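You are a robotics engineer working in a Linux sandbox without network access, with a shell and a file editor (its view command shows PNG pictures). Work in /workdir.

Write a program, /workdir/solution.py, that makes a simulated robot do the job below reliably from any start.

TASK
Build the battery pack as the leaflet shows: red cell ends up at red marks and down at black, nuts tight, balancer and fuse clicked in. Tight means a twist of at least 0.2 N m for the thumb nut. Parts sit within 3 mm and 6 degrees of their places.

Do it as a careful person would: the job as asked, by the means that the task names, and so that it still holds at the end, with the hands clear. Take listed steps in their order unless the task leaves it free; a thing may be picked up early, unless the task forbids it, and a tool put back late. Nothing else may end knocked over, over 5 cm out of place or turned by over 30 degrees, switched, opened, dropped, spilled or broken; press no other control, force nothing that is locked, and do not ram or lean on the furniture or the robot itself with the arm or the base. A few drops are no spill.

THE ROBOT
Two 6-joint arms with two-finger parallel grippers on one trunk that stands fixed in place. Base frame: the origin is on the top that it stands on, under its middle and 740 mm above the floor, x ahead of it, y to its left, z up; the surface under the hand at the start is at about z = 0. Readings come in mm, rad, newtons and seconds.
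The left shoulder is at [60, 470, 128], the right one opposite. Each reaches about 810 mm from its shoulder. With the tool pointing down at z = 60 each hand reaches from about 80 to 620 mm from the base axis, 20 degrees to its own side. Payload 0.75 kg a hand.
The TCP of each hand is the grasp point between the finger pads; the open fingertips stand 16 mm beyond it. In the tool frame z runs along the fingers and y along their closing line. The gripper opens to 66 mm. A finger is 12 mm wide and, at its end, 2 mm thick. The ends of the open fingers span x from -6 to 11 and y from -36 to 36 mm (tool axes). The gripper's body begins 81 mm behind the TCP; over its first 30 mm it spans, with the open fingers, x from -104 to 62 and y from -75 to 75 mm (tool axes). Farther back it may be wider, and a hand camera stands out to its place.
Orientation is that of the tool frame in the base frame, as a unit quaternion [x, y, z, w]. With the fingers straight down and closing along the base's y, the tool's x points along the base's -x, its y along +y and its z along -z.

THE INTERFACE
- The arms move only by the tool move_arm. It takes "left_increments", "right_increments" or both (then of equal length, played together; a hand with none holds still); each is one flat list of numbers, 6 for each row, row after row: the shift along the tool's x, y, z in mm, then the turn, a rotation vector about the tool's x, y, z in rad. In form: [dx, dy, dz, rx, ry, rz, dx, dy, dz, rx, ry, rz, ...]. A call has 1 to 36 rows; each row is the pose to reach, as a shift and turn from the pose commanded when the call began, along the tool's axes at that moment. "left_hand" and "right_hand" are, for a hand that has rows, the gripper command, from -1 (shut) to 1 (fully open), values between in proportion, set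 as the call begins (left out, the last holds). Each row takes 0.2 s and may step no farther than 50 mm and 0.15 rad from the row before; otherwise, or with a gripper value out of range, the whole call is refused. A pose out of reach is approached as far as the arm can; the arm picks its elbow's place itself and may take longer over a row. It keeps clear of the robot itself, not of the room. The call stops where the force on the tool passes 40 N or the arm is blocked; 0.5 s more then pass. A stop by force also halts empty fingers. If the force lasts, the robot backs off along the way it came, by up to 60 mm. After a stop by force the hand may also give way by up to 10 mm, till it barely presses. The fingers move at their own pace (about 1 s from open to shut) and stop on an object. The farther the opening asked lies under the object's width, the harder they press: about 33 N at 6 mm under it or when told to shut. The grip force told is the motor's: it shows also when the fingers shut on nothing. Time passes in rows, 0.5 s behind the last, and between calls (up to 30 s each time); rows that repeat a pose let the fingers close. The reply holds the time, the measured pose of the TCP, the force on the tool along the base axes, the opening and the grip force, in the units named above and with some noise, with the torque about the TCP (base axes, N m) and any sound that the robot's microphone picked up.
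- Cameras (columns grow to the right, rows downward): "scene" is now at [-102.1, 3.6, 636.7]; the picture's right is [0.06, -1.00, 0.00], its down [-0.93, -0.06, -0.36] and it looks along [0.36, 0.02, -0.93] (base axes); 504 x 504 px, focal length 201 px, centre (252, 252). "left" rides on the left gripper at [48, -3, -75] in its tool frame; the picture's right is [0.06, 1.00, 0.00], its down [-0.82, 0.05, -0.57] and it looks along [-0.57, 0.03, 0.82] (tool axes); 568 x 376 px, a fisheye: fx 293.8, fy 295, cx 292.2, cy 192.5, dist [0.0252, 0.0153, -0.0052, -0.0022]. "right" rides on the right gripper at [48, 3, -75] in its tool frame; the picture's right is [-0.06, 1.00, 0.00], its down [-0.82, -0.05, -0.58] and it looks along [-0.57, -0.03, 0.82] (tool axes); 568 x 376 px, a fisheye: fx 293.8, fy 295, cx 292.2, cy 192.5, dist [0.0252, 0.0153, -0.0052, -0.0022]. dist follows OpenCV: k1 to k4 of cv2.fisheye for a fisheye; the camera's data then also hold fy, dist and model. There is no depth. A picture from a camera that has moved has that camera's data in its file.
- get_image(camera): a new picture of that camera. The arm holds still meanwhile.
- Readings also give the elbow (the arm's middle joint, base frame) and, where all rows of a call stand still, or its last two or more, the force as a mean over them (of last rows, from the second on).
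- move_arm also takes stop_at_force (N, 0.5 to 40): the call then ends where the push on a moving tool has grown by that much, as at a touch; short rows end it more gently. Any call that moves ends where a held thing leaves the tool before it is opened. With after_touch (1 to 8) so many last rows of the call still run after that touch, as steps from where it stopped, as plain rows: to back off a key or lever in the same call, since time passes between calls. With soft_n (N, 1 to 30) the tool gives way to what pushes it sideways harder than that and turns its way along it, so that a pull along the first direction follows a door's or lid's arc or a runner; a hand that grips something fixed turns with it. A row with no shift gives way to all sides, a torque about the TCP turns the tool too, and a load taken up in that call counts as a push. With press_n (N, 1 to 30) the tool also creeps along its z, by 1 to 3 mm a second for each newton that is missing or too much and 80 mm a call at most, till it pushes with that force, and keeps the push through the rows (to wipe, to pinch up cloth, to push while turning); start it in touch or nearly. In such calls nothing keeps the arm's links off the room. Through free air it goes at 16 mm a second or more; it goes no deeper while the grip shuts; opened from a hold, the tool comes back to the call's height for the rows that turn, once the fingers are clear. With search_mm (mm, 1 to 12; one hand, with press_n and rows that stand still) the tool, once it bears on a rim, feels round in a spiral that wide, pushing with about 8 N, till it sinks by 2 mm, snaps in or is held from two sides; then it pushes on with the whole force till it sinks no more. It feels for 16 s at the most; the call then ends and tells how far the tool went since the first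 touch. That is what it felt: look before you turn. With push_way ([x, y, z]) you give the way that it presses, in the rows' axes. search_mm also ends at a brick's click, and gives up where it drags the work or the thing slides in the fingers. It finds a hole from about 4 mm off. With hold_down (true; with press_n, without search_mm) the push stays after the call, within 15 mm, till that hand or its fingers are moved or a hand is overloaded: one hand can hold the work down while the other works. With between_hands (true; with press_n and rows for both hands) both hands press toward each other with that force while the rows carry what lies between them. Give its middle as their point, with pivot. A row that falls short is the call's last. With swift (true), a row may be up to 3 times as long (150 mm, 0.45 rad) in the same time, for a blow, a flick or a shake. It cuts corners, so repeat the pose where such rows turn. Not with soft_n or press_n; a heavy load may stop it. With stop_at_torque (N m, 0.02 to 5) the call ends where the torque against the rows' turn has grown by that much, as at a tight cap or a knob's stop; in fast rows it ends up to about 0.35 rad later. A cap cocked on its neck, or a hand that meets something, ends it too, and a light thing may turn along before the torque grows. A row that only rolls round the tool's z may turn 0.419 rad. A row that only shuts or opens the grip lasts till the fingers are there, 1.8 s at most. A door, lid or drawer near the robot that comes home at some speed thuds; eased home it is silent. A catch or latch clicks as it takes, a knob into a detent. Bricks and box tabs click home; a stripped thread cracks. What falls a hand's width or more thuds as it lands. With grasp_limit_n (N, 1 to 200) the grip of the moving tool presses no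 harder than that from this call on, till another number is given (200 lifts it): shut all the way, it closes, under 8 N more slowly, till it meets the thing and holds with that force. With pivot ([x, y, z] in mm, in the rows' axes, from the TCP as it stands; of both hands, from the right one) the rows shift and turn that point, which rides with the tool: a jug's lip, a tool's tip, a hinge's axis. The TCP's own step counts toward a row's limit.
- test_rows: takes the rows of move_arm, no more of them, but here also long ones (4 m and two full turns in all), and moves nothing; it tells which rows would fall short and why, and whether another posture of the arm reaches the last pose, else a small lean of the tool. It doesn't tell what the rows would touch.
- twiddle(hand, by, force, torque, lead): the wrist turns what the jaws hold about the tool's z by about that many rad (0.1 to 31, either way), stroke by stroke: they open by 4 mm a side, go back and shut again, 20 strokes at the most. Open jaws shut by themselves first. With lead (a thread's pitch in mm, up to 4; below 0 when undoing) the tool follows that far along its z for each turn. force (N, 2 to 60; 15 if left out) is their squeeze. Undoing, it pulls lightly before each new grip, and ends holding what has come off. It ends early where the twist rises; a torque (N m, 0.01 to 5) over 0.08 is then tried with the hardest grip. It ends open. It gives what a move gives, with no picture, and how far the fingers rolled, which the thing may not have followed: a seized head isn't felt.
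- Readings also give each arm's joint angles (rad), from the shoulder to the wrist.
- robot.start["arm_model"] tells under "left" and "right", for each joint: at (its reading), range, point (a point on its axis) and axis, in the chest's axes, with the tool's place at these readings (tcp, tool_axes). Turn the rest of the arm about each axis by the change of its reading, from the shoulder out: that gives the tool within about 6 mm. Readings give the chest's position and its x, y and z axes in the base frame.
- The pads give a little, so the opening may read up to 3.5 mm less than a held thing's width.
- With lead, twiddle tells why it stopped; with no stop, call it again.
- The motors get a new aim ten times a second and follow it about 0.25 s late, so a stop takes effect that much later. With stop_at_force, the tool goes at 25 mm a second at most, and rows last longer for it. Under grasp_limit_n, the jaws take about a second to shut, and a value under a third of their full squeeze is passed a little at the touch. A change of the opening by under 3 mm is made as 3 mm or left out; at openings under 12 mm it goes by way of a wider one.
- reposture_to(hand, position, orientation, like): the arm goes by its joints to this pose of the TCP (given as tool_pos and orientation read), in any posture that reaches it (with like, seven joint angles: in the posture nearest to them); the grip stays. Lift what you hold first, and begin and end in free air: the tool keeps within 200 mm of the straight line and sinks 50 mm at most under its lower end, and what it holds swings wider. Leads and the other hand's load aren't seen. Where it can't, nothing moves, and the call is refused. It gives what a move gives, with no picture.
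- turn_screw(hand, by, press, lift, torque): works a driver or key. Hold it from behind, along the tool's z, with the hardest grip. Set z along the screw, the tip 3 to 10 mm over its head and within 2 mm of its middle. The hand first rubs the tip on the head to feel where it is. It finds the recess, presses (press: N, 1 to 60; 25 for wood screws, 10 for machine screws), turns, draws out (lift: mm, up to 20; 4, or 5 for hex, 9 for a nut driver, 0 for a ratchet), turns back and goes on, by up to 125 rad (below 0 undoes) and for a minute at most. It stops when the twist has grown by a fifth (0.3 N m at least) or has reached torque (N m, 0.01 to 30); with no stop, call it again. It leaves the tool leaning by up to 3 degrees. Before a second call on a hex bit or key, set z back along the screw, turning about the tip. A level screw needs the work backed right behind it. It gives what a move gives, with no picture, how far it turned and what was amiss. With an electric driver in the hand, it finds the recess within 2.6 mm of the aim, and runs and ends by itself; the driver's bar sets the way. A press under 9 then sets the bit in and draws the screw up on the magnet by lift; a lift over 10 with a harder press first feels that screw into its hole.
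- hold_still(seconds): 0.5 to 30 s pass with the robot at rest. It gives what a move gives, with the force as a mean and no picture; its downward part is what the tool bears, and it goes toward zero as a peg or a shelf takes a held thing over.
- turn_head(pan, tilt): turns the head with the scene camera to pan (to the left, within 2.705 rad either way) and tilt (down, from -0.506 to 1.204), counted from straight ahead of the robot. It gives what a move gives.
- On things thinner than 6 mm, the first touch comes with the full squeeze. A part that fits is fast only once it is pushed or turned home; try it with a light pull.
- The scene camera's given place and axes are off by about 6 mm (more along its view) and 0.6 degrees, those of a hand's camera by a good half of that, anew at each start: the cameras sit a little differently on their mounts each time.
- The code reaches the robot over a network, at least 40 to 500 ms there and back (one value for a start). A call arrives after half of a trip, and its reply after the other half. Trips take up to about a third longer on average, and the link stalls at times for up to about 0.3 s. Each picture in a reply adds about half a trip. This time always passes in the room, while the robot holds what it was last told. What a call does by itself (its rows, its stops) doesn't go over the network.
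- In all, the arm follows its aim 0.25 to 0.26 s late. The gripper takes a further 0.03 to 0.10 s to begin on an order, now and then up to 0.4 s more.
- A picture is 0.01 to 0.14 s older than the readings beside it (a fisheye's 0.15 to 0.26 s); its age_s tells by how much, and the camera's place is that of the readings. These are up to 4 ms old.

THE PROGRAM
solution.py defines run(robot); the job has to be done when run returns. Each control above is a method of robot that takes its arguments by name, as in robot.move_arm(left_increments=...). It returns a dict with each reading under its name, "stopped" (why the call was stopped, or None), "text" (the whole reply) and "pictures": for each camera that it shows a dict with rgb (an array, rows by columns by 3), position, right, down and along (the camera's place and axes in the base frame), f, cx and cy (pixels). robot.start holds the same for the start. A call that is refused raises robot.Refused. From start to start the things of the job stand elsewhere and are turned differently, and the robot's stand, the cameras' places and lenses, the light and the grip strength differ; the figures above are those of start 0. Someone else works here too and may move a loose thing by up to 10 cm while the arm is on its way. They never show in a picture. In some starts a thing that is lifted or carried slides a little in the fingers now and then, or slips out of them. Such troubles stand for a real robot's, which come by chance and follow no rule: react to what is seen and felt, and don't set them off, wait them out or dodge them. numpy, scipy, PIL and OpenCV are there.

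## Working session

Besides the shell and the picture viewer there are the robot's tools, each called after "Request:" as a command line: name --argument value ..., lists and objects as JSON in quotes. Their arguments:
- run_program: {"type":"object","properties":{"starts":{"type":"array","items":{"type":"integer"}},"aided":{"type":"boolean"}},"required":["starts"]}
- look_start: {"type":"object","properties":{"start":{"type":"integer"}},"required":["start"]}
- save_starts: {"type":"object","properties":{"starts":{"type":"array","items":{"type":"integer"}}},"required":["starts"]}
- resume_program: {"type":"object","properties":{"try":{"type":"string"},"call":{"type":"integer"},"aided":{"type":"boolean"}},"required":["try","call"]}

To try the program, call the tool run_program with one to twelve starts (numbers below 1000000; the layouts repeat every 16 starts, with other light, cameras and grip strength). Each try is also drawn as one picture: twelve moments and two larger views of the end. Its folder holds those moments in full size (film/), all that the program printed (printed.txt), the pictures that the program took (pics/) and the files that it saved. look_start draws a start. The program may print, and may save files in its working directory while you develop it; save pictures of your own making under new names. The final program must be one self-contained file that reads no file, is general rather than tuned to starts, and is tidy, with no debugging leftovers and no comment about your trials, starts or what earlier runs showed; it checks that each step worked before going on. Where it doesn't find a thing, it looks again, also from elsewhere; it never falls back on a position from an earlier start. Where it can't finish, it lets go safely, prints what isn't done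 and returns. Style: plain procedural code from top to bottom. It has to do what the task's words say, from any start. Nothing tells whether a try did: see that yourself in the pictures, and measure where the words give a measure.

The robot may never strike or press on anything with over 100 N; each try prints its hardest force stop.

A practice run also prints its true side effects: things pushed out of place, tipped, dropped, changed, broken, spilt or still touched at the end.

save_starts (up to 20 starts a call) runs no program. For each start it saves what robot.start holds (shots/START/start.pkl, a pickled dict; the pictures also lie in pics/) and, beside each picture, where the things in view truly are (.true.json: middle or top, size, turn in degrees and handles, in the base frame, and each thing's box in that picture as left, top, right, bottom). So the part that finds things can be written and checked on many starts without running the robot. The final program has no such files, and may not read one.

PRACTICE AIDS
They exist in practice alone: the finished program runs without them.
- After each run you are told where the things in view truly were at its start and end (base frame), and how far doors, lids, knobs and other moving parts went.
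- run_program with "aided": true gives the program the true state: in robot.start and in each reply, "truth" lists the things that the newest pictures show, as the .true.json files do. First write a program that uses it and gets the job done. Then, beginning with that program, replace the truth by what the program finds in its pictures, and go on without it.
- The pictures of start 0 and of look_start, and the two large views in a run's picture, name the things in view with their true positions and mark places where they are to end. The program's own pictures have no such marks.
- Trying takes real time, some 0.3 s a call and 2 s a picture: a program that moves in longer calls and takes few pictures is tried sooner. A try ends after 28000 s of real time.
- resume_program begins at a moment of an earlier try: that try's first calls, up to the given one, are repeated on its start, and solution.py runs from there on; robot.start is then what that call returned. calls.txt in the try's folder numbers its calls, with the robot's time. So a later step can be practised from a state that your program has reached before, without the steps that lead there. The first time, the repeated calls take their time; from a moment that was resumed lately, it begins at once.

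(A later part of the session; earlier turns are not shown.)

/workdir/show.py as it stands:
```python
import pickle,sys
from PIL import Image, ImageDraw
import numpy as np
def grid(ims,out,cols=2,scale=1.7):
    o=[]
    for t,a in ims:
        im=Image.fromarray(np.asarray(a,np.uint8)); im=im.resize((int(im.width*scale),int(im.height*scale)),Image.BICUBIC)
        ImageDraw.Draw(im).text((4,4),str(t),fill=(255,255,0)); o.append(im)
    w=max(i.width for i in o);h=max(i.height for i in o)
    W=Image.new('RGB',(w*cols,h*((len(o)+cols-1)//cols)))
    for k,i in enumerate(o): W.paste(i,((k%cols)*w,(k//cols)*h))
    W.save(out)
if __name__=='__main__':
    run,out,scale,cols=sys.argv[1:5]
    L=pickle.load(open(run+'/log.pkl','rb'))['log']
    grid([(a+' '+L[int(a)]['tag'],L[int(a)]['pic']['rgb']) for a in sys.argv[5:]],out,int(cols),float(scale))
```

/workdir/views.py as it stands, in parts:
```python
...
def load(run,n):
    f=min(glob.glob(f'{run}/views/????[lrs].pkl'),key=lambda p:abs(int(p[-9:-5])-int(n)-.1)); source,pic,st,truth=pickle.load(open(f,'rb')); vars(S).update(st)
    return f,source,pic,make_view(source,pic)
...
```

```bash
cd /workdir && cat src/d_motion.py src/e_plan.py
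```

```text
# ---------------------------------------------------------------- the arms

JOINTS = [0, 1, 3, 4, 5, 6]
DEAD_BAND = np.array([5, 11, 7, 3, 2, 5]) / 1000


def arm_from(model, chest):
    tool = pose(model["tcp"])
    tool[:3, :3] = Rotation.from_matrix(np.transpose(model["tool_axes"])).as_matrix()
    return SimpleNamespace(at=np.array(model["at"])[JOINTS], limits=np.array(model["range"])[JOINTS].T,
                           points=apply(chest, model["point"])[JOINTS], tool=chest @ tool,
                           axes=unit(np.array(model["axis"])[JOINTS] @ chest[:3, :3].T))


def forward(hand, joints):
    """The tool's pose at these joint angles, and its Jacobian."""
    arm, T, axes, points = S.arm[hand], np.eye(4), [], []
    for axis, point, angle in zip(arm.axes, arm.points, joints - arm.at):
        axes.append(T[:3, :3] @ axis)
        points.append(apply(T, point))
        turn = pose(turn=axis * angle)
        T = T @ shifted(turn, point - apply(turn, point))
    T = T @ arm.tool
    return T, np.c_[np.cross(axes, T[:3, 3] - points), axes].T


def backward(hand, goal, joints):
    """Joint angles, from those given, that bring the tool to a pose."""
    scale = np.array([1, 1, 1, 200, 200, 200])
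    for _ in range(40):
        T, J = forward(hand, joints)
        error, J = apart(T, goal) * scale, J * scale[:, None]
        if abs(error).max() < 0.01:
            break
        step = np.linalg.solve(J.T @ J + 9 * np.eye(6), J.T @ error)
        joints = np.clip(joints + step * min(1, 0.4 / abs(step).max()), *S.arm[hand].limits)
    return joints


def note(reply):
    """Keeps the readings of a reply."""
    S.reply = reply
    S.heard += str(reply.get("heard", ""))
    for hand in HANDS:
        T = pose(reply[hand + "_tool_pos"], Rotation.from_quat(reply[hand + "_orientation"]).as_rotvec())
        S.gap[hand] = reply[hand + "_finger_gap"]
        S.joints[hand] = backward(hand, T, np.array(reply[hand + "_joint angles"])[JOINTS])
    return reply["stopped"]


def true_pose(hand, joints):
    return forward(hand, joints + S.pose[hand])[0]


def joints_for(hand, goal, near):
    """Joint angles at which the hand truly has a pose."""
    return backward(hand, goal, near + S.pose[hand]) - S.pose[hand]


def load_of(hand):
    return next((name for name in THINGS if S.carrier[name] == hand), None)


def send(hand, aims, trust, **options):
    """One call whose rows are these joint aims. Friction keeps a joint a dead band behind its last aim,
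    so the readings tell what is commanded; trust is their weight against the aim that was sent."""
    start = inverse(forward(hand, S.aim[hand])[0])
    rows = [apart(np.eye(4), start @ forward(hand, aim)[0]) for aim in aims]
    stopped = note(S.robot.move_arm(**{hand + "_increments": np.round(rows, 5).ravel().tolist()}, **options))
    S.aim[hand] = aims[-1] + (1 if stopped else trust) * (S.joints[hand] + DEAD_BAND * S.slack[hand] - aims[-1])
    if load_of(hand) and S.gap[hand] < 5:
        raise Setback(f"the {load_of(hand)} slipped out", load_of(hand))
    if stopped and "stop_at_torque" not in options:
        raise Setback(stopped)
    return stopped


def play(hand, path, touching=False, **options):
    """Moves through joint angles, one set a row, leading each joint by its dead band."""
    joints, slack, aims, slacks = S.joints[hand], S.slack[hand], [S.aim[hand]], [S.slack[hand]]
    for following in path + path[-1:]:
        moves = abs(following - joints) > 0.0015
        joints, slack = np.where(moves, following, joints), np.where(moves, np.sign(following - joints), slack)
        last, aim = aims[-1], joints + DEAD_BAND * slack
        step = apart(forward(hand, last)[0], forward(hand, aim)[0])
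        count = int(max(np.linalg.norm(step[:3]) / 44, np.linalg.norm(step[3:]) / 0.13)) + 1
        aims += [last + (aim - last) * (i + 1) / count for i in range(count)]
        slacks += [slack] * count
    trust = 0.0 if touching else 1.0 if abs(aims[-1] - aims[0]).max() > 0.1 else 0.4
    for i in range(1, len(aims), 36):
        S.slack[hand] = slacks[i:i + 36][-1]
        send(hand, aims[i:i + 36], trust, **options)


def line(hand, joints, goal, pace=35):
    """Joint angles along a straight line from those given to a pose, so many mm apart."""
    start, path = true_pose(hand, joints), [joints]
    step = apart(start, goal)
    count = int(max(np.linalg.norm(step[:3]) / pace, np.linalg.norm(step[3:]) / 0.1)) + 1
    for i in range(count):
        path.append(joints_for(hand, between(start, goal, (i + 1) / count), path[-1]))
    return path[1:]


def go(hand, goal, pace=35, **options):
    play(hand, line(hand, S.joints[hand], goal, pace), **options)


def reach(hand, goal, pace=6, within=2.0):
    """Goes to a pose, and makes up for what the soft joints leave over."""
    for _ in range(3):
        if np.linalg.norm(apart(place(hand), goal) * (1, 1, 1, 50, 50, 50)) > within:
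            go(hand, goal, pace)


def roll(hand, angle, pace=0.4, **options):
    """Rolls the wrist to an angle and moves no other joint."""
    count = int(abs(angle - S.aim[hand][5]) / pace) + 1
    return send(hand, np.linspace(S.aim[hand], np.r_[S.aim[hand][:5], angle], count + 1)[1:], 0, **options)


def swing(hand, start, end):
    """Joint angles from one set to another, with the tool kept on a straight line that bends round the mast."""
    a, b = (forward(hand, joints)[0][:3, 3] for joints in (start, end))
    least = min(200, np.hypot(*a[:2]), np.hypot(*b[:2]))
    count = int(max(np.linalg.norm(b - a) / 32, abs(end - start)[[0, 3, 4, 5]].sum() / 0.12, abs(end - start).max() / 0.1)) + 1
    path = []
    for share in np.arange(1, count + 1) / count:
        joints = start + share * (end - start)
        T, point = forward(hand, joints)[0], a + share * (b - a)
        T[:3, 3] = np.r_[point[:2] * max(1, least / np.hypot(*point[:2])), point[2]]
        path.append(backward(hand, T, joints))
    return path


def set_grip(hand, gap, **options):
    """Opens or shuts the fingers to a gap in mm."""
    return note(S.robot.move_arm(**{hand + "_increments": [0.0] * 12}, **opening(hand, gap), **options))


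def opening(hand, gap):
    return {hand + "_hand": min(gap / 33 - 1, 1)}


def downward(point, yaw, lean=0.0):
    """The hand pointing down, its camera toward -x at yaw 0, leaning so that the fingers point away from the camera."""
    return flat(*point, yaw) @ pose(turn=(0, np.pi - lean, 0))


def bearing(hand, point):
    way = point - S.arm[hand].points[0]
    return np.arctan2(way[1], way[0])


def wrist_at(T):
    return apply(T, (0, 0, -200))


def stretch(hand, T):
    return np.linalg.norm(wrist_at(T) - S.arm[hand].points[1])


def arm_angles(hand, wrist):
    """The arm's heading, the upper arm's dip and the elbow's bend that bring the wrist to a point."""
    shoulder, elbow, _, own_wrist = S.arm[hand].points[1:5]
    upper, fore, way = (np.linalg.norm(b - a) for a, b in ((shoulder, elbow), (elbow, own_wrist), (shoulder, wrist)))
    lift, bend = np.arccos(np.clip([(upper ** 2 + way ** 2 - fore ** 2) / (2 * upper * way),
                                    (way ** 2 - upper ** 2 - fore ** 2) / (2 * upper * fore)], -1, 1))
    return np.array([bearing(hand, wrist), -lift - np.arcsin((wrist - shoulder)[2] / way), bend])


def posture(hand, goal):
    """Joint angles for a pose, with the elbow up and the wrist bent the way it is for a downward tool."""
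    arm, joints = S.arm[hand], np.zeros(6)
    change = arm_angles(hand, wrist_at(goal)) - arm_angles(hand, arm.points[4])
    joints[:3] = arm.at[:3] + change * (arm.axes[0, 2], 1, 1)
    T, J = forward(hand, joints)
    z, axes = goal[:3, 2] @ T[:3, :3], J[3:, 3:].T @ T[:3, :3]
    joints[3:5] = np.arctan2(z[1], z[0]) * axes[0, 2], np.arctan2(np.hypot(z[0], z[1]), z[2])
    joints[5] = turn_of(inverse(forward(hand, joints)[0]) @ goal)[2] * axes[2, 2]
    return joints


# ---------------------------------------------------------------- choosing hands and grips

PAD = np.array([2.2, 0, 11])
CLEAR_HEIGHT, LONGEST_STRETCH = 130, 596
LEANS = (0, 12, -12, 24, -24, 36, -36, 48, -48)


def pinch(width, height, yaw=90 * DEG, side=np.eye(4), offset=0.0, leans=LEANS, price=0.0):
    """A place to pinch a part: how wide it is there, and the pose of the pads' middle on it."""
    return SimpleNamespace(width=width, leans=leans, price=price,
                           pads=flat(0, 0, height) @ side @ downward((0, 0, 0), yaw) @ pose((offset, 0, 0)))


PINCHES = {
    "cell": [pinch(21, 55), pinch(21, 15, side=OVER)],
    "frame": [pinch(32.3, 6.8)],
    "bar": [pinch(32.2, 6.8)],
    "link": [pinch(16, 8.5)],
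    "nut": [pinch(25.8, 10, offset=PAD[0], leans=(0,))],
    "balancer": [pinch(14, 31), pinch(44, 31, yaw=0), pinch(14, 31, offset=9, price=2), pinch(14, 31, offset=-9, price=2),
                 pinch(14, 19, side=OVER, leans=(0,), price=4)],
    "fuse": [pinch(12, 23), pinch(29, 23, yaw=0)],
}


def other(hand):
    return HANDS[1 - HANDS.index(hand)]


def alike_turns(name):
    """The turns about its own z that leave a part looking the same."""
    count = 24 if kind_of(name) in ("cell", "nut") else 2
    return [flat(0, 0, 0, 2 * np.pi * i / count) for i in range(count)]


def grips_of(name):
    """All ways to hold a part, the plainest first."""
    grips = []
    for p in PINCHES[kind_of(name)]:
        for lean in np.array(p.leans) * DEG:
            shallower = max(0, 5.3 * (np.cos(lean) - 1) + 5 * abs(np.sin(lean)))
            grips.append(SimpleNamespace(width=p.width, price=p.price + abs(lean) / (12 * DEG),
                                         hand=p.pads @ pose((0, 0, -shallower), (0, lean, 0)) @ pose(-PAD)))
    return sorted(grips, key=lambda grip: grip.price)


def clearance(T, gap, but):
    """The room between a hand at this pose and the table and all things but one."""
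    boxes = hand_boxes(gap)
    corners = apply(T, corners_of(boxes))
    room = corners[:, 2].min()
    for name in known():
        form, at = form_of(name), place(name)
        if name != but and room_between(form["boxes"], apply(inverse(at), T[None, :3, 3])) < 200:
            margin = 25 * (name == "leaflet")
            room = min(room, room_between(boxes, apply(inverse(T) @ at, form["edges"][::4, :3])) - margin,
                       room_between(form["boxes"], apply(inverse(at), corners)) - margin)
    return room


def span(name, T):
    """The lowest and the highest z of a thing at a pose."""
    z = apply(T, corners_of(form_of(name)["boxes"]))[:, 2]
    return z.min(), z.max()


def overhead(T, name, part=None):
    """A pose of the hand raised till it, and a part that rides with it, clear all that stands on the table."""
    lowest = apply(T, corners_of(hand_boxes(30)))[:, 2].min()
    if name:
        lowest = min(lowest, span(name, T @ S.pose[name] if part is None else part)[0])
    return shifted(T, max(0, CLEAR_HEIGHT - lowest) * UP)


def strain(hand, T):
    """How awkward a pose is for the arm; infinite if it is out of reach."""
    if stretch(hand, T) > LONGEST_STRETCH:
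        return np.inf
    joints = posture(hand, T)
    if (joints < S.arm[hand].limits[0] + 0.1).any() or (joints > S.arm[hand].limits[1] - 0.1).any():
        return np.inf
    return (max(0, stretch(hand, T) - 560) / 15 + 0.5 * abs(joints[3]) + 10 * max(0, 0.35 - abs(joints[4]))
            + 0.15 * joints[5] ** 2)


def best_turn(hand, name, part, hold, gap, turn_price=0.0):
    """Of the alike turns of a part at a pose, the one that suits a hand which holds it so, and its price."""
    options = []
    for turn in alike_turns(name):
        T = part @ turn @ hold
        if T[2, 2] < 0.1 and stretch(hand, overhead(T, name, part)) < LONGEST_STRETCH:
            turned = np.linalg.norm(turn_of(inverse(place(name)) @ part @ turn))
            options.append((strain(hand, T) + turn_price * turned, part @ turn))
    best = (np.inf, None)
    for price, turned in sorted(options, key=lambda option: option[0]):
        if price < best[0] and clearance(turned @ hold, gap, name) > 0.3:
            price += 0.3 * max(0, 5 - clearance(shifted(turned @ hold, 5 * UP), gap, name))
            best = min(best, (price, turned), key=lambda option: option[0])
    return best


def meeting(giver, name, held, grip):
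    """Where a hand that holds a part so (its pose on the part) can offer it to the other for a grip:
    the price, and the poses of both hands."""
    taker, best = other(giver), (np.inf, None, None)
    across = unit((S.arm[taker].points[0] - S.arm[giver].points[0]))
    giving, taking = hand_boxes(grip.width), hand_boxes(grip.width + 16)
    for turn in alike_turns(name)[::max(1, len(alike_turns(name)) // 4)]:
        G = inverse(held) @ turn @ grip.hand
        if min(room_between(giving, apply(G, corners_of(taking))), room_between(taking, apply(inverse(G), corners_of(giving)))) < 3:
            continue
        level = pose(turn=Rotation.align_vectors([across], [unit(UP - G[:3, 2])])[0].as_rotvec())
        for roll in np.arange(12) * np.pi / 6:
            T = pose(turn=roll * across) @ level
            T = shifted(T, (210, 0, 240) - apply(T, G[:3, 3] / 2))
            price = strain(giver, T) + strain(taker, T @ G) + 3 * (T[2, 2] + (T @ G)[2, 2])
            best = min(best, (price, T, T @ G), key=lambda option: option[0])
    return best


def cheapest(options):
    return [option[1:] for option in sorted(options, key=lambda option: option[0]) if option[0] < np.inf]


def plan(name, seat):
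    """The hands and grips that hold a part in turn, from where it is to its seat; none if it can't be done."""
    holder, goal = S.carrier[name], place("base") @ seat
    picks, places, direct = [], [], [(np.inf, None)]
    if holder in HANDS:
        held = SimpleNamespace(hand=holder, grip=SimpleNamespace(width=S.gap[holder], hand=inverse(S.pose[name])))
        picks.append((0, held))
        if best_turn(holder, name, goal, held.grip.hand, held.grip.width + 6)[0] < np.inf:
            return [held]
    for grip in grips_of(name):
        for hand in HANDS if grip.price <= min(price for price, _ in direct) else ():
            way = SimpleNamespace(hand=hand, grip=grip)
            places.append((grip.price + best_turn(hand, name, goal, grip.hand, grip.width + 6)[0], way))
            if holder not in HANDS:
                price, way.part = best_turn(hand, name, place(name), grip.hand, grip.width + 16)
                picks.append((grip.price + price, way))
                direct.append((price + places[-1][0], way))
    pairs = cheapest([(a + b, first, last) for a, first in picks for b, last in places])

    def can_pass(giver, taker):
        return giver.hand != taker.hand and meeting(giver.hand, name, giver.grip.hand, taker.grip)[0] < np.inf

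    detours = ((first, way, last) for first, last in pairs[:12] for _, way in places)
    for ways in itertools.chain(cheapest(direct), pairs, detours):
        if all(map(can_pass, ways, ways[1:])):
            return ways
    return None
```

```bash
cd /workdir && cat src/f_job.py
```

```text
# ---------------------------------------------------------------- getting about

def travel(hand, goal, **options):
    """Goes up, across and down to a pose."""
    load = load_of(hand)
    start, above = (overhead(T, load) for T in (place(hand), goal))
    end = joints_for(hand, above, posture(hand, above))
    path = line(hand, S.joints[hand], start)
    path += path[-1:] + swing(hand, path[-1], end)
    path += path[-1:] + line(hand, end, goal)
    play(hand, path, **options)


def park(hand):
    """Takes a hand out of the middle."""
    side = np.sign(S.arm[hand].points[0, 1])
    if side * place(hand)[1, 3] < 300 or place(hand)[2, 3] < CLEAR_HEIGHT:
        travel(hand, downward((230, side * 380, 200), 0))


def view_from_above(point, height=300, yaw=0.0):
    """Takes a picture with the nearer hand from over a point, or from as near to that as it reaches."""
    hand = min(HANDS, key=lambda hand: np.linalg.norm(point - S.arm[hand].points[0]) + 200 * bool(load_of(hand)))
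    T = downward((0, 0, 0), yaw, -17 * DEG)
    T = shifted(T, np.r_[point[:2], height] - apply(T, S.pose[hand + " camera"][:3, 3]))
    while stretch(hand, T) > 570 or np.hypot(*T[:2, 3]) < 170:
        T = shifted(T, 10 * unit((200, S.arm[hand].points[0, 1], T[2, 3]) - T[:3, 3]))
    if np.linalg.norm((place(other(hand)) - T)[:2, 3]) < 300:
        park(other(hand))
    travel(hand, T, **({} if load_of(hand) else opening(hand, 66)))
    return take_view(hand)


# ---------------------------------------------------------------- finding things

TABLE_SPOTS = grid(flat(160, 0, 0), 216, 480, 12)


def rests_of(name, near=0.0):
    """The poses in which a thing stands the way it was laid out, within an eighth of a turn of a yaw."""
    if name == "leaflet":
        return [flat(0, 0, 0, yaw * DEG) @ pose(turn=(0, -60 * DEG, 0)) for yaw in range(-18, 19, 6)]
    return [flat(0, 0, 0, near + yaw * DEG) for yaw in range(-45, 46, 9)]


def see_cells(view):
    """Tells for each cell in the tray which end is up."""
    for cell, hole in zip(CELLS, TRAY_HOLES):
        ways, scores = (flat(*hole, 5), flat(*hole, 75) @ OVER), []
        for T in ways:
            put(cell, T, "cell tray", 0)
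            points, colours = patch(view, cell, known())
            scores.append(likeness(view, apply(relative(view["camera"], cell), points)[None], colours)[0])
        put(cell, ways[np.argmax(scores)], "cell tray", doubt(1, 0.3, 1, 1))
    for cell in CELLS:
        see(view, cell)


def view_of(name):
    """A picture from above in which a large thing is seen."""
    for attempt in range(2):
        if attempt or name not in known():
            seek(name)
        view = view_from_above(place(name)[:3, 3], 320, wrap(yaw_of(place(name)), np.pi))
        if see(view, name, least=0.6):
            return view
    raise Setback(f"the {name} can't be made out", name)


def survey():
    """Finds all things: the large ones from the head, then the small ones from over their trays."""
    for hand in HANDS:
        if not calibrate(hand, S.robot.start["pictures"][hand]):
            park(hand)
            calibrate(hand, S.robot.get_image(camera=hand)["pictures"][hand])
    for cell, hole in zip(CELLS, TRAY_HOLES):
        put(cell, flat(*hole, 5), "cell tray", doubt(1, 0.3, 1, 1))
    view = make_view("scene", S.robot.start["pictures"]["scene"])
    for name in ("bar", "parts tray", "base", "cell tray", "frame"):
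        find(view, name, rests_of(name), TABLE_SPOTS, least=0.5)
    find(view, "leaflet", rests_of("leaflet"), grid(flat(380, 0, 0), 100, 260, 15), least=0.5)
    for name, at in HOLDERS.items():
        put(name, flat(*at, 10), "parts tray", doubt(2, 0.5, 1, 1))
    view = view_of("parts tray")
    for name in ("base", "bar", "balancer", "fuse"):
        see(view, name)
    T = place("parts tray")
    for name in LINKS + NUTS:
        find(view, name, rests_of(name, yaw_of(T))[2::3], grid(T @ pose((0, 0, 8)), 66, 102, 6), "parts tray", least=0.5)
    view = view_of("cell tray")
    for name in ("base", "frame"):
        see(view, name)
    see_cells(view)
    view_of("base")


def seek(name):
    """Looks for a thing that isn't where it was thought to be."""
    last = place(name)
    if kind_of(name) in PINCHES:
        for T, carrier in S.haunts.get(name, []):
            put(name, T, carrier, doubt(3, 1, 3, 3))
            view = view_from_above(place(name)[:3, 3], span(name, place(name))[1] + 200)
            if carrier and not see(view, carrier):
                seek(carrier)
                view = view_of(carrier)
            if see(view, name, least=0.6):
                return
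    for hand in HANDS:
        park(hand)
    rests = rests_of(name, yaw_of(last))
    if not find(take_view("scene"), name, rests, TABLE_SPOTS, least=0.5):
        raise Setback(f"the {name} isn't found", name)


# ---------------------------------------------------------------- taking and handing over

def look_at(hand, name):
    view = take_view(hand)
    if S.carrier[name] in THINGS:
        see(view, S.carrier[name])
    return see(view, name)


def settle_in_fingers(name, side, turn):
    """A held thing may have slid between the pads, or turned about them."""
    A = np.eye(6)
    A[:3, 3:] = np.cross(np.eye(3), S.pose[name][:3, 3] - PAD).T
    loosen(name, A @ np.diag(np.array([side, 0.1 * side, side, 0.15 * turn * DEG, turn * DEG, 0.15 * turn * DEG]) ** 2) @ A.T)


def shut_on(hand, name, grip):
    """Shuts the fingers; they draw the thing to their middle."""
    set_grip(hand, 0)
    if not grip.width - 4.5 < S.gap[hand] < grip.width + 2:
        set_grip(hand, grip.width + 16)
        raise Setback(f"the fingers missed the {name}", None if S.carrier[name] in HANDS else name)
    T = relative(hand, name)
    nearest = min((inverse(turn @ grip.hand) for turn in alike_turns(name)), key=lambda M: np.linalg.norm(apart(M, T)[3:]))
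    step = apart(pose(PAD), T @ inverse(nearest) @ pose(PAD)) * (1, 0, 1, 0, 1, 0)
    put(name, moved(pose(PAD), step) @ pose(-PAD) @ nearest, hand, doubt(0.4, 0.4, 0.4, 0.4))
    settle_in_fingers(name, 1, 2)


def take_up(name, way):
    hand, grip = way.hand, way.grip
    hold = inverse(place(name)) @ way.part @ grip.hand
    depth = span(name, place(name))[1] - apply(way.part @ grip.hand, TIP)[2] + 6
    S.haunts[name] = [(S.pose[name], S.carrier[name])]
    park(other(hand))
    heights = [depth + 130] * (name in LONG_PARTS) + [depth + 40, depth]
    travel(hand, shifted(place(name) @ hold, heights[0] * UP), **opening(hand, grip.width + 16))
    for height in heights[1:] + [depth]:
        if not look_at(hand, name):
            raise Setback(f"the {name} isn't where it was", name)
        go(hand, shifted(place(name) @ hold, height * UP), pace=15)
    reach(hand, place(name) @ hold)
    S.haunts[name] = [(S.pose[name], S.carrier[name])]
    shut_on(hand, name, grip)
    go(hand, shifted(place(hand), 25 * UP), pace=8)


def hand_over(name, way):
    giver, taker = other(way.hand), way.hand
    _, offer, take = meeting(giver, name, inverse(S.pose[name]), way.grip)
    hold = inverse(offer @ S.pose[name]) @ take
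    travel(giver, offer)
    settle_in_fingers(name, 2, 4)
    see(take_view(giver), name)
    travel(taker, place(name) @ hold @ pose((0, 0, -70)), **opening(taker, 60))
    try:
        for back in (30, 0, 0):
            if not see(take_view(taker), name, least=0.4) and back:
                raise Setback(f"the {name} isn't seen in the other hand")
            go(taker, place(name) @ hold @ pose((0, 0, -back)), pace=10)
        shut_on(taker, name, way.grip)
        set_grip(giver, 50)
    finally:
        empty = other(S.carrier[name])
        go(empty, place(empty) @ pose((0, 0, -70)), pace=15)
        park(empty)


def fetch(name, seat):
    """Gets a part into a hand that can put it in its seat, and returns that hand."""
    for _ in range(4):
        ways = plan(name, seat)
        if not ways:
            raise Setback(f"no grip gets the {name} to its place")
        if S.carrier[name] not in HANDS:
            take_up(name, ways[0])
        elif len(ways) == 1:
            return ways[0].hand
        else:
            hand_over(name, ways[1])
    raise Setback(f"the {name} doesn't come to hand")


# ---------------------------------------------------------------- placing

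# For each kind: the height over its seat at which it first meets the pack, and how well it is lined up before.
ENTRY = {"cell": (18, 1.2), "frame": (43.5, 0.7), "link": (10, 0.6), "bar": (16.5, 0.7), "nut": (1.5, 0.6),
         "balancer": (12, 0.6), "fuse": (12, 0.6)}


def aim(hand, name, seat, lift):
    """The hand's pose that has the held part so far over its seat."""
    return shifted(place("base") @ seat, lift * UP) @ inverse(S.pose[name])


def offsets(name, seat, T=None):
    """Where the lower corners of a part (at a pose) are, from where they belong."""
    corners = corners_of(form_of(name)["boxes"][:1])
    corners = corners[apply(seat, corners)[:, 2] < apply(seat, corners)[:, 2].mean()]
    return apply(inverse(place("base")) @ (place(name) if T is None else T), corners) - apply(seat, corners)


def line_up(hand, name, seat, lift, within):
    """Sets the joints so that the shoulder alone can lower the part to a height over its seat; the others
    then stay where friction holds them. Returns the joint angles for that height."""
    wanted = joints_for(hand, aim(hand, name, seat, lift), S.joints[hand])
    shoulder = np.eye(6)[1]
    raised = wanted + shoulder * 6 / forward(hand, wanted)[1][2, 1]
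    for attempt in range(12):
        play(hand, [raised])
        lowered = np.where(shoulder, wanted, S.joints[hand])
        miss = np.linalg.norm(offsets(name, seat, true_pose(hand, lowered) @ S.pose[name])[:, :2], axis=1).max()
        if miss < within * (1 + 0.1 * attempt):
            break
    return lowered


def lower(hand, name, seat):
    """Lines a part up and lowers it, stage by stage, into its seat or till it stays behind."""
    entry, within = ENTRY[kind_of(name)]
    height = entry - 1
    lowered = line_up(hand, name, seat, height, within)
    play(hand, list(np.linspace(S.joints[hand], lowered, 4)[1:]), touching=True)
    while height > -2 and offsets(name, seat)[:, 2].mean() < height + 6:
        height = max(height - 10, -2)
        go(hand, aim(hand, name, seat, height), pace=4, touching=True)


def push_home(hand, name, seat):
    """Pushes a module on, ever harder, till it snaps in, and eases off again."""
    for depth in range(4, 40, 4):
        if "snap" in S.heard or S.reply[hand + "_contact_force"][2] > 31:
            break
        go(hand, aim(hand, name, seat, -depth), pace=60, touching=True)
    go(hand, place(hand), touching=True)


def look_at_work(hand, name, side=0.3, turn=0.5):
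    """Sights the pack and the held part in one picture. Tells whether the pack is seen."""
    view = take_view(hand)
    seen = [see(view, part) for part in ("base", "frame", "bar") if part == "base" or part in S.built]
    settle_in_fingers(name, side, turn)
    if not see(view, name, least=0.55):
        settle_in_fingers(name, 2, 4)
        see(view, name, least=0.4)
    return any(seen)


def bring_over(hand, name, seat):
    """Brings a held part to just over its seat, by way of a pose from which it doesn't hide the pack."""
    entry = ENTRY[kind_of(name)][0]
    aside = unit(np.cross(UP, place("base")[:3, 3] - S.arm[hand].points[0])) * np.sign(S.arm[hand].points[0, 1])
    park(other(hand))
    if name in LONG_PARTS:
        travel(hand, shifted(aim(hand, name, seat, entry + 30), 45 * aside))
        look_at_work(hand, name, 2, 4)
        go(hand, aim(hand, name, seat, entry + 25), pace=15)
    else:
        travel(hand, aim(hand, name, seat, entry + 30))
    if not look_at_work(hand, name, 2, 4):
        raise Setback("the pack isn't where it was", "base")
    go(hand, aim(hand, name, seat, entry + 6), pace=10)
    look_at_work(hand, name)


def insert(hand, name, seat):
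    """Puts a held part in its seat, and goes on holding it."""
    seat = inverse(place("base")) @ best_turn(hand, name, place("base") @ seat, inverse(S.pose[name]), S.gap[hand] + 6,
                                              turn_price=len(alike_turns(name)) == 2)[1]
    bring_over(hand, name, seat)
    S.haunts[name].insert(0, (seat, "base"))
    for _ in range(4):
        S.heard = ""
        lower(hand, name, seat)
        if name in HOLDERS:
            push_home(hand, name, seat)
        look_at_work(hand, name, 1, 3)
        off = offsets(name, seat)
        if "snap" in S.heard if name in HOLDERS else off[:, 2].max() < 5 and abs(off.mean(0)[:2]).max() < 3:
            return seat
        go(hand, shifted(place(hand), (ENTRY[kind_of(name)][0] + 8 - off[:, 2].min()) * UP), pace=8)
        look_at_work(hand, name, 1, 3)
        go(hand, aim(hand, name, seat, ENTRY[kind_of(name)][0] + 6))
        look_at_work(hand, name)
    raise Setback(f"the {name} doesn't go in")


def let_go(hand, name, seat):
    """Opens the fingers, draws them off and looks whether the part has stayed."""
    put(name, seat, "base", doubt(0.5, 1, 0.5, 0.3) if name in LONG_PARTS else doubt(0.8, 1.2, 1.5, 1.5))
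    set_grip(hand, S.gap[hand] + 10)
    go(hand, shifted(place(hand), 45 * UP), pace=12)
    if not look_at(hand, name):
        raise Setback(f"the {name} isn't seen in its place", name)


# ---------------------------------------------------------------- the nuts

PITCH, STROKE, TWIST = 1.0, 2.6, 0.3
ON_STUD, ON_BAR = 115, 109


def nut_grip(nut, yaw, lift=0.0):
    return downward(apply(place(nut), (0, 0, 10 + PAD[2] + lift)), yaw)


def turn_nut(hand, nut):
    """One stroke with the gripped nut. Returns how far it turned, and whether the twist ended it."""
    before = S.joints[hand][5]
    stopped = roll(hand, STROKE, 0.2, stop_at_torque=TWIST)
    turned = S.joints[hand][5] - before
    S.pose[nut] = shifted(S.pose[nut], -turned / (2 * np.pi) * PITCH * UP)
    return turned, stopped


def grip_nut_anew(hand, nut):
    """Opens the fingers, rolls the wrist back, and grips the nut on its stud again."""
    set_grip(hand, 44)
    roll(hand, -STROKE)
    see(take_view(hand), nut, least=0.4)
    reach(hand, nut_grip(nut, yaw_of(place(hand)) + np.pi), within=2.5)
    set_grip(hand, 0)
    if not 21 < S.gap[hand] < 28:
        set_grip(hand, 44)
        raise Setback(f"the fingers missed the {nut}", nut)


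def run_down(hand, nut, seat):
    """Screws a nut that is held on its stud's tip down to just over the bar."""
    put(nut, seat, "base", doubt(0.4, 0.5, 0.3, 0.1))
    turn_nut(hand, nut)
    for _ in range(12):
        if S.pose[nut][2, 3] < ON_BAR + 1.3:
            return
        grip_nut_anew(hand, nut)
        turn_nut(hand, nut)
    raise Setback(f"the {nut} doesn't run down")
```

```bash
cd /workdir && cat hooks.py exp8.py build.py brief.sh mv.py t3.py
```

```text
# ---- development hooks
import pickle,time,os,sys,traceback,glob
np.set_printoptions(precision=1,suppress=True,linewidth=200)
DEV=SimpleNamespace(calls=0,views=[],log=[],t0=time.time(),truth=None,quiet=False)
def snapshot(): return {k:(dict(v) if isinstance(v,dict) else v.copy() if isinstance(v,np.ndarray) else v) for k,v in vars(S).items() if k not in('robot','reply')}
def mark(tag):
    pickle.dump((DEV.calls,snapshot()),open(f'mark_{tag}.pkl','wb')); print(f'== mark {tag} call {DEV.calls} t={S.reply.get("time_s")} real={time.time()-DEV.t0:.0f}')
def restore(path,robot):
    DEV.calls,st=pickle.load(open(path,'rb')); vars(S).update(st); S.robot=robot; note(robot.start)
def resume(robot):
    """restores the newest mark whose readings match this start; returns its tag"""
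    for path in sorted(glob.glob('/workdir/runs/*/mark_*.pkl'),key=os.path.getmtime,reverse=True):
        st=pickle.load(open(path,'rb'))[1]
        if 'read' in st: continue
        S.arm=st['arm']
        if all(np.linalg.norm(forward(h,st['joints'][h])[0][:3,3]-robot.start[h+'_tool_pos'])<2.5 for h in HANDS):
            print('resumed',path); restore(path,robot); return path.split('mark_')[1][:-4]
    raise RuntimeError('no mark '+str([robot.start[h+'_tool_pos'] for h in HANDS])+str(len(glob.glob('/workdir/runs/*/mark_*.pkl'))))
def six(d): return np.r_[d[:3],d[3:]/DEG]
class Spy:
    def __init__(s,r): s.r=r; s.start=r.start; s.Refused=r.Refused
    def __getattr__(s,n):
        f=getattr(s.r,n)
        def g(**k):
            out=f(**k); DEV.calls+=1
            if out.get('truth'): DEV.truth=out['truth']
            if n!='get_image':
                h='left' if 'left_increments' in k or k.get('hand')=='left' else 'right'
                opts={a:b for a,b in k.items() if not a.endswith('increments')}
                extra=[l for l in out['text'].split('\n') if not l.startswith(('left','right','time','chest','head'))]
                DEV.log.append((DEV.calls,n,k,{a:b for a,b in out.items() if a!='pictures'}))
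                print(f"   [{DEV.calls}] {n[:4]} {h[0]} r{len(k.get(h+'_increments',[]))//6} {opts or ''} t={out['time_s']} p={out[h+'_tool_pos']} F={out[h+'_contact_force']} gap={out[h+'_finger_gap']} {out['stopped'] or ''} {' '.join(extra)[:300]}")
            return out
        return g
_make_view=make_view
def make_view(source,picture):
    v=_make_view(source,picture); v['n']=DEV.calls
    os.makedirs('views',exist_ok=True); v['file']=f'views/{DEV.calls:04d}{source[0]}.pkl'
    pickle.dump((source,picture,snapshot(),DEV.truth),open(v['file'],'wb'))
    return v
_see=see;_fit=fit
def fit(view,name,search=True):
    r=_fit(view,name,search); DEV.share=r[0]; return r
def see(view,name,*a,**k):
    if not view.get('said'): view['said']=1; h=view['camera'][:-7]; h in HANDS and print(f"   <{view['n']}> {h} offsets",S.pose[h]/DEG)
    before=relative(view['camera'],name); t=time.time(); r=_see(view,name,*a,**k)
    d=apart(np.eye(4),inverse(before)@relative(view['camera'],name))
    if r is not None: print(f"   <{view['n']}> {name}: {DEV.share:.2f} {'' if r else 'NOT SEEN'} step {six(d)} ({time.time()-t:.1f}s)")
    else: print(f"   <{view['n']}> {name}: out of sight")
    pickle.dump((dict(S.pose),dict(S.carrier)),open(view['file']+'.after','wb'))
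    return r
def guarded(body):
    def run(robot):
        try: body(Spy(robot))
        except Exception: traceback.print_exc(file=sys.stdout)
        finally:
            pickle.dump(DEV.log,open('calls.pkl','wb')); print(' '*1900); print('real',round(time.time()-DEV.t0),'calls',DEV.calls)
    return run
def tell(kind=('thumb nut','pack base','clamp bar')):
    for t in DEV.truth or []:
        if t.get('name') in kind and (t['foot_top_z'][0]>60 or t['name']=='pack base'): print('  TRUE',t['name'],t['centre'],t['foot_top_z'],t['yaw'],t['tilt'],end=';')
    print()
def body(robot):
    S.heard=''; resume(robot); S.haunts={}; S.built={'frame':1,'bar':1}
    put('frame',flat(ROW,0,72),'base',doubt(.5,1,.5,.3)); put('bar',flat(ROW,0,99),'base',doubt(.5,1,.5,.3))
    hands={}
    for nut,y in zip(NUTS,STUDS):
        seat=flat(ROW,y,ON_STUD)
        if not plan(nut,seat):
            spot=flat(ROW,-60,ON_BAR); h=fetch(nut,spot); let_go(h,nut,insert(h,nut,spot)); tell()
        h=hands[nut]=fetch(nut,seat); seat=insert(h,nut,seat); tell()
        run_down(h,nut,seat); let_go(h,nut,S.pose[nut]); tell(); mark(nut[-1])
    for nut in NUTS+NUTS[:1]:
        h=hands[nut]; park(other(h)); yaw=bearing(h,place(nut)[:3,3])
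        travel(h,nut_grip(nut,yaw,40),**opening(h,44)); look_at(h,nut); reach(h,nut_grip(nut,yaw,15)); look_at(h,nut); reach(h,nut_grip(nut,yaw))
        for k in range(10):
            grip_nut_anew(h,nut); tell(); t,st=turn_nut(h,nut); print('TURN',t,st,S.reply[h+'_wrist_torque'],S.pose[nut][2,3])
            if st:
                for i in range(8):
                    j=S.joints[h][5]; roll(h,S.aim[h][5]+0.025,0.013); print('TURN small',round(S.joints[h][5]-j,3),S.reply[h+'_wrist_torque'])
                take_view(h); tell()
                break
        let_go(h,nut,S.pose[nut]); tell()
run=guarded(body)
import sys,glob
parts=sorted(glob.glob('/workdir/src/[a-y]_*.py'))
text=''.join(open(p).read() for p in parts)
for extra in sys.argv[1:]: text+='\n\n'+open(extra).read()
open('/workdir/solution.py','w').write(text)
#!/bin/bash
# brief.sh RUN [from-step]
for d in runs/$1_start*; do echo "## $d"; grep -E '^(line up|entered|grip miss|take miss|offsets|seated|---|FAILED|[A-Za-z]*Error|Refused|real|!)|stopped in|NOT SEEN' $d/printed.txt | sed -E 's/line up ([0-9.]+) .*/L\1/; s/.*(stopped in row [0-9]+)[^:]*: ([^;]{0,40}).*/STOP(\2)/; s/ +<([0-9]+)> (.*) NOT SEEN.*/NS<\1 \2>/; s/\[ +/[/g; s/ +/ /g' | awk '/^---/{print ""} {printf "%s | ", $0}' | awk -v a=${2:-0} '$2>=a' | cut -c1-${3:-600}; echo; done
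# mv.py out cols scale [raw] [crop=] RUN_start:n ...
from views import *
out,cols,sc=sys.argv[1:4]; sc=float(sc); ims=[]; crop=[list(map(int,a[5:].split(','))) for a in sys.argv if a.startswith('crop=')]
for a in sys.argv[4:]:
    if ':' not in a: continue
    r,ns=a.split(':')
    for n in ns.split(','):
        f,source,pic,v=load('runs/'+r.replace('_','_start'),n)
        if 'before' not in sys.argv: after(f)
        im=cv2.resize(pic['rgb'],None,fx=sc,fy=sc,interpolation=cv2.INTER_CUBIC) if 'raw' in sys.argv else overlay(v,pic['rgb'],sc=sc)
        if crop: x0,y0,x1,y1=[int(c*sc) for c in crop[0]]; im=im[y0:y1,x0:x1]
        ims.append((f'{r}:{n}',im))
sheet(ims,'v/'+out+'.png',int(cols),1)
from lib import *
from t2 import truth_of
KN={'pack base':'base','cell frame':'frame','clamp bar':'bar','balancer module':'balancer','fuse':'fuse','round cell':'cell','cell link':'link','thumb nut':'nut'}
def setup(k):
    class R: start=pickle.load(open(f'shots/{k}/start.pkl','rb'))
    begin(R); cnt={}
    for t in truth_of(k)['things']:
        if t['name'] not in KN: continue
        kind=KN[t['name']]; cnt[kind]=cnt.get(kind,0)+1; n=kind+(f' {cnt[kind]}' if kind in('cell','link','nut') else '')
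        T=flat(*t['centre'][:2],t['foot_top_z'][0],(t['yaw']+90)*DEG)
        if t['tilt']>90: T=flat(0,0,70)@T@OVER
        put(n,T,None,0)
if __name__=='__main__':
  for k in map(int,sys.argv[1:]):
    setup(k); t=time.time(); out=[]
    for kind,seat in STEPS:
        n=next_part(kind,seat); a,b=plan(n,seat)
        d=lambda w:'-' if w is None else f"{w.hand[0]}{w.grip.width:.0f}/{w.grip.price*12:.0f}"
        s=kind[:3]+':'+d(a)+('' if a is b else '>'+d(b))
        if b:
            pr,T=best_turn(b.hand,n,place('base')@seat,b.grip.hand,b.grip.width+6); H=T@b.grip.hand
            s+=f"[{wrap(yaw_of(H)+np.pi-yaw_of(place('base')))/DEG:.0f} {pr:.1f}]"
        out.append(s); put(n,seat,'base',0)
    print(k,' '.join(out),round(time.time()-t,1))
```

```bash
cd /workdir && ls runs | tail -30; python3 - <<'E'
import pickle,glob
for p in sorted(glob.glob('runs/0*/calls.pkl'))[-6:]:
    log=pickle.load(open(p,'rb'))
    ks=set()
    for c in log: ks|=set(c[3].keys())
    print(p,len(log),sorted(k for k in ks if not k.startswith(('left','right'))))
    for c in log:
        if 'heard' in c[3]['text']:
            print('  ',c[0],{k:v for k,v in c[3].items() if not k.startswith(('left','right','chest','truth','text'))}); break
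E
cat lib.py views.py | head -120
```

```text
008_start0
008_start1
008_start4
008_start8
009_start0
009_start4
010_start0
010_start1
010_start4
010_start8
011_start0
011_start1
011_start4
011_start8
012_start0
013_start0
014_start0
015_start0
016_start0
016_start1
016_start4
016_start8
017_start0
017_start1
017_start4
017_start8
018_start1
019_start1
020_start1
021_start1
runs/017_start4/calls.pkl 197 ['chest axes', 'chest position', 'head pan, tilt', 'stopped', 'stopped in row 4 (right hand)', 'text', 'time_s']
runs/017_start8/calls.pkl 204 ['chest axes', 'chest position', 'head pan, tilt', 'stopped', 'text', 'time_s']
runs/018_start1/calls.pkl 15 ['chest axes', 'chest position', 'fingers rolled', 'head pan, tilt', 'stopped', 'strokes', 'text', 'time_s', 'truth']
runs/019_start1/calls.pkl 130 ['chest axes', 'chest position', 'head pan, tilt', 'stopped', 'stopped in row 2 (right hand)', 'text', 'time_s', 'truth']
runs/020_start1/calls.pkl 43 ['chest axes', 'chest position', 'head pan, tilt', 'heard', 'stopped', 'text', 'time_s', 'truth']
   311 {'stopped': None, 'time_s': 665.9, 'head pan, tilt': [0.051, 1.201], 'heard': 'snap'}
runs/021_start1/calls.pkl 18 ['chest axes', 'chest position', 'head pan, tilt', 'stopped', 'text', 'time_s', 'truth']
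import glob,pickle,sys,time,json,os
for _p in sorted(glob.glob('/workdir/src/[a-y]_*.py')): exec(compile(open(_p).read(),_p,'exec'))
from show import grid as sheet
np.set_printoptions(precision=2,suppress=True,linewidth=200)
def overlay(view,rgb,names=None,sc=2):
    im=cv2.resize(np.uint8(rgb),None,fx=sc,fy=sc,interpolation=cv2.INTER_CUBIC); cam=view['camera']
    for n in names or known():
        e,st=visible_edges(view,place(cam),form_of(n),place(n),scenery())
        if not len(e): continue
        px,nr,_=edge_pixels(view,relative(cam,n),e); o,w=nearest_edges(view,px,nr,st,2)
        for u,ok in zip(px,(w>.4)&(abs(o)<1)): cv2.circle(im,(int((u[0]+.5)*sc*16-8),int((u[1]+.5)*sc*16-8)),9,(0,255,0) if ok else (255,0,255),-1,cv2.LINE_AA,4)
    return im
# python3 views.py RUN out.png cols scale [raw] [crop=x0,y0,x1,y1] n...
from lib import *
import lib
def load(run,n):
    f=min(glob.glob(f'{run}/views/????[lrs].pkl'),key=lambda p:abs(int(p[-9:-5])-int(n)-.1)); source,pic,st,truth=pickle.load(open(f,'rb')); vars(S).update(st)
    return f,source,pic,make_view(source,pic)
def after(f):
    if os.path.exists(f+'.after'):
        x=pickle.load(open(f+'.after','rb'))
        if isinstance(x,dict): S.pose=x
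        else: S.pose,S.carrier=x
if __name__=='__main__':
    run,out,cols,sc=sys.argv[1:5]; ims=[]; raw='raw' in sys.argv; sc=float(sc)
    crop=[list(map(int,a[5:].split(','))) for a in sys.argv if a.startswith('crop=')]
    for n in [a for a in sys.argv[5:] if a.isdigit()]:
        f,source,pic,v=load(run,n)
        after(f)
        im=cv2.resize(pic['rgb'],None,fx=sc,fy=sc,interpolation=cv2.INTER_CUBIC) if raw else overlay(v,pic['rgb'],sc=sc)
        if crop: x0,y0,x1,y1=[int(c*sc) for c in crop[0]]; im=im[y0:y1,x0:x1]
        ims.append((n,im))
    sheet(ims,out,int(cols),1)
```

```bash
cd /workdir && sed -n '/^STEPS/,$p' src_old2/f_job.py; sed -n '/^def next_part/,/^def /p' src_old2/f_job.py; cat exp3.py; cat runs/021_start1/printed.txt | cut -c1-220 | head -80
```

```text
STEPS = ([("cell", flat(ROW, y, 15)) for y in HOLES[::2]] + [("cell", flat(ROW, y, 85) @ OVER) for y in HOLES[1::2]]
         + [("frame", flat(ROW, 0, 72))] + [("link", flat(ROW, y, 85)) for y in PEGS] + [("bar", flat(ROW, 0, 99))]
         + [("nut", flat(ROW, y, 109)) for y in STUDS]
         + [("balancer", flat(SOCKET_ROW, 55, 11)), ("fuse", flat(SOCKET_ROW, -55, 11))])


def next_part(kind, seat):
    """Of the loose parts of a kind, the nearest one that stands the right way up, if any does."""
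    loose = [name for name in THINGS if kind_of(name) == kind and S.carrier[name] != "base"]
    return min(loose, key=lambda name: np.linalg.norm(middle_of(name) - middle_of("base")) - 1000 * place(name)[2, 2] * seat[2, 2])
def next_part(kind, seat):
    """Of the loose parts of a kind, the nearest one that stands the right way up, if any does."""
    loose = [name for name in THINGS if kind_of(name) == kind and S.carrier[name] != "base"]
    return min(loose, key=lambda name: np.linalg.norm(middle_of(name) - middle_of("base")) - 1000 * place(name)[2, 2] * seat[2, 2])
def step(i):
    kind,seat=STEPS[i]
    for k in range(3):
        name=next_part(kind,seat); a,b=plan(name,seat); print('---',i,name,a.hand,a.grip.width,a.grip.price,b.hand,b.grip.price)
        was=S.pose[name],S.carrier[name]
        try:
            if not take_up(name,a): raise Setback('take')
            if a is not b and not hand_over(name,a,b): print('FAILED handover'); return
            h=b.hand
            seat=bring_over(h,name,seat,b.grip); entry,within=ENTRY[kind]
            break
        except Setback as e:
            print('FAILED',e); put(name,*was,doubt(3,1,3,3)); set_grip(a.hand,50)
    else: return
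    for k in range(4):
        lower(h,name,seat,entry,within,-2)
        look_at_work(h,name,1,3); o=offsets(name,seat,place(name)); print('offsets',o.mean(0),o[:,2].max().round(1),S.reply[h+'_contact_force'])
        if o[:,2].max()<4.5: break
        go(h,shifted(place(h),(entry+6-o[:,2].min())*UP),pace=8); look_at_work(h,name,1,3)
        go(h,aim(h,name,seat,entry+6));look_at_work(h,name)
    else: print('FAILED insert'); return
    let_go(h,name,seat,b.grip); mark(i); return True
def body(robot):
    if robot.start['time_s']==0: begin(robot); survey(); mark('-1'); first=0
    else: first=int(resume(robot))+1
    for i in range(first,11):
        if not step(i): break
run=guarded(body)
resumed /workdir/runs/017_start1/mark_10.pkl
   [283] move r r21 {'right_hand': 0.2666666666666666} t=604.4 p=[275.2, -240.5, 82.9] F=[1.2, 0.0, 2.9] gap=42.7  
   <284> right offsets [-0.2 -0.8  1.  -1.   0.7  1.1]
   <284> parts tray: 0.79  step [-4.7  0.6  0.2  0.3  0.9 -0.8] (0.6s)
   <284> nut 1: 0.76  step [-0.2 -0.  -0.5  0.1 -0.3 -4.7] (0.4s)
   [285] move r r4  t=607.9 p=[267.5, -241.3, 43.6] F=[1.4, -0.5, 3.1] gap=42.7  
   <286> right offsets [-0.  -0.4  0.4 -1.8  0.5  0.8]
   <286> parts tray: 0.90  step [-1.  -0.8  0.8  0.  -0.4  0.4] (0.5s)
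   <286> nut 1: 0.62  step [ 0.1 -0.1  0.4  0.1 -0.1 -3. ] (0.4s)
   [287] move r r2  t=610.7 p=[267.4, -244.0, 46.2] F=[3.8, 6.6, -1.9] gap=42.7  
   [288] move r r4  t=612.5 p=[268.1, -246.3, 28.4] F=[0.7, 0.4, 3.5] gap=42.7  
   [289] move r r2  t=613.9 p=[268.5, -244.4, 28.5] F=[-3.3, -4.5, 0.0] gap=42.7  
   [290] move r r2 {'right_hand': -1.0} t=615.6 p=[269.3, -243.2, 28.8] F=[-0.6, -1.6, 0.1] gap=24.5  
   [291] move r r5  t=617.6 p=[268.6, -242.8, 55.0] F=[1.6, -0.3, -5.1] gap=24.5  
   [292] move r r20  t=623.0 p=[214.4, 40.9, 159.7] F=[-4.4, -15.7, -4.1] gap=24.5  
   <293> right offsets [-0.1  0.2 -0.2 -1.5  0.9  0.9]
   <293> base: 0.94  step [ 2.   1.6 -3.1 -0.   0.3  0. ] (1.1s)
   <293> frame: out of sight
   <293> bar: 0.97  step [-1.2 -0.4 -1.  -0.2 -0.4  0.1] (0.3s)
   <293> nut 1: 0.78  step [ 1.1  0.8 -1.8 -1.1  1.1 -0. ] (0.6s)
   [294] move r r4  t=627.6 p=[221.2, 40.1, 134.9] F=[4.9, 18.4, 2.4] gap=24.5  
   <295> right offsets [ 0.3 -0.1 -0.3 -1.7  1.3  1.3]
   <295> base: 0.86  step [-0.2 -0.1  0.3 -0.   0.   0. ] (0.4s)
   <295> frame: out of sight
   <295> bar: 0.97  step [-0.1  0.  -0.4  0.1 -0.1  0.1] (0.1s)
   <295> nut 1: 0.56  step [-0.  -0.1  0.1 -0.1 -0.2  0. ] (0.1s)
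   [296] move r r2  t=630.4 p=[218.0, 40.9, 137.6] F=[5.9, 17.2, 1.2] gap=24.5  
   [297] move r r2  t=631.8 p=[218.0, 39.9, 137.0] F=[-3.6, -9.5, -2.7] gap=24.5  
   [298] move r r4  t=633.6 p=[218.1, 41.2, 131.2] F=[-5.6, -14.8, -3.1] gap=24.5  
   [299] move r r2  t=635.0 p=[218.5, 40.4, 130.1] F=[-3.0, -9.6, -1.8] gap=24.5  
   <300> right offsets [ 0.2 -0.2 -0.1 -1.7  1.2  1.3]
   <300> base: 0.99  step [ 0.4 -0.1 -0.2 -0.  -0.   0. ] (0.2s)
   <300> frame: out of sight
   <300> bar: 0.97  step [ 0.1 -0.1  0.1  0.  -0.1 -0.1] (0.1s)
   <300> nut 1: 0.60  step [-0.1 -0.   0.1 -0.3 -0.1  0.1] (0.6s)
   [301] move r r2 {'right_hand': 0.045454545454545414} t=638.4 p=[219.6, 41.0, 129.3] F=[-1.2, -2.5, 0.2] gap=34.6  
   [302] move r r5  t=640.4 p=[219.2, 41.5, 179.0] F=[-5.2, -15.9, -5.2] gap=34.6  
   <303> right offsets [ 0.2 -0.2 -0.1 -1.7  1.2  1.3]
   <303> base: 0.95  step [-0.2 -0.1 -0.1 -0.   0.   0.1] (0.3s)
   <303> nut 1: 0.57  step [-0.7  0.1 -1.2 -0.2 -0.1  0. ] (0.5s)
  TRUE pack base [225.0, 102.0, 58.0] [0.0, 116.0] -113.0 0;  TRUE clamp bar [244.0, 94.0, 104.0] [99.0, 109.0] -113.0 0;  TRUE thumb nut [221.0, 38.0, 116.0] [109.0, 123.0] -37.0 0;
   [304] move r r20  t=647.2 p=[228.0, -374.9, 195.6] F=[2.6, 2.9, 1.3] gap=34.6  
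   [305] move l r16 {'left_hand': 0.2666666666666666} t=651.4 p=[221.5, 38.2, 180.7] F=[-3.7, 10.9, -4.4] gap=41.9  
   <306> left offsets [-0.5  0.6 -0.8  1.8  0.4 -2.8]
   <306> base: 0.88  step [1.2 2.1 0.9 0.2 0.1 0.1] (1.0s)
   <306> nut 1: 0.59  step [-0.2 -0.6 -0.2  0.9 -0.1 -0. ] (0.2s)
   [307] move l r4  t=655.0 p=[225.1, 37.6, 146.9] F=[-0.9, -1.7, 3.9] gap=41.9  
   <308> left offsets [-0.3  0.   0.1  2.  -0.5 -2.7]
   <308> base: 0.92  step [-0.3 -0.1 -0.1  0.   0.   0. ] (0.3s)
   <308> nut 1: 0.49 NOT SEEN step [-0.  0.  0.  0.  0.  0.] (0.1s)
Traceback (most recent call last):
  File "solution.py", line 1462, in run
    try: body(Spy(robot))
         ~~~~^^^^^^^^^^^^
  File "solution.py", line 1481, in body
    h=hands[nut]=fetch(nut,seat); seat=insert(h,nut,seat); tell()
                 ~~~~~^^^^^^^^^^
  File "solution.py", line 1245, in fetch
    take_up(name, ways[0])
    ~~~~~~~^^^^^^^^^^^^^^^
  File "solution.py", line 1209, in take_up
    raise Setback(f"the {name} isn't where it was", name)
<run_path>.Setback: the nut 1 isn't where it was
                                                                                                                                                                                                                            
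real 102 calls 308
```

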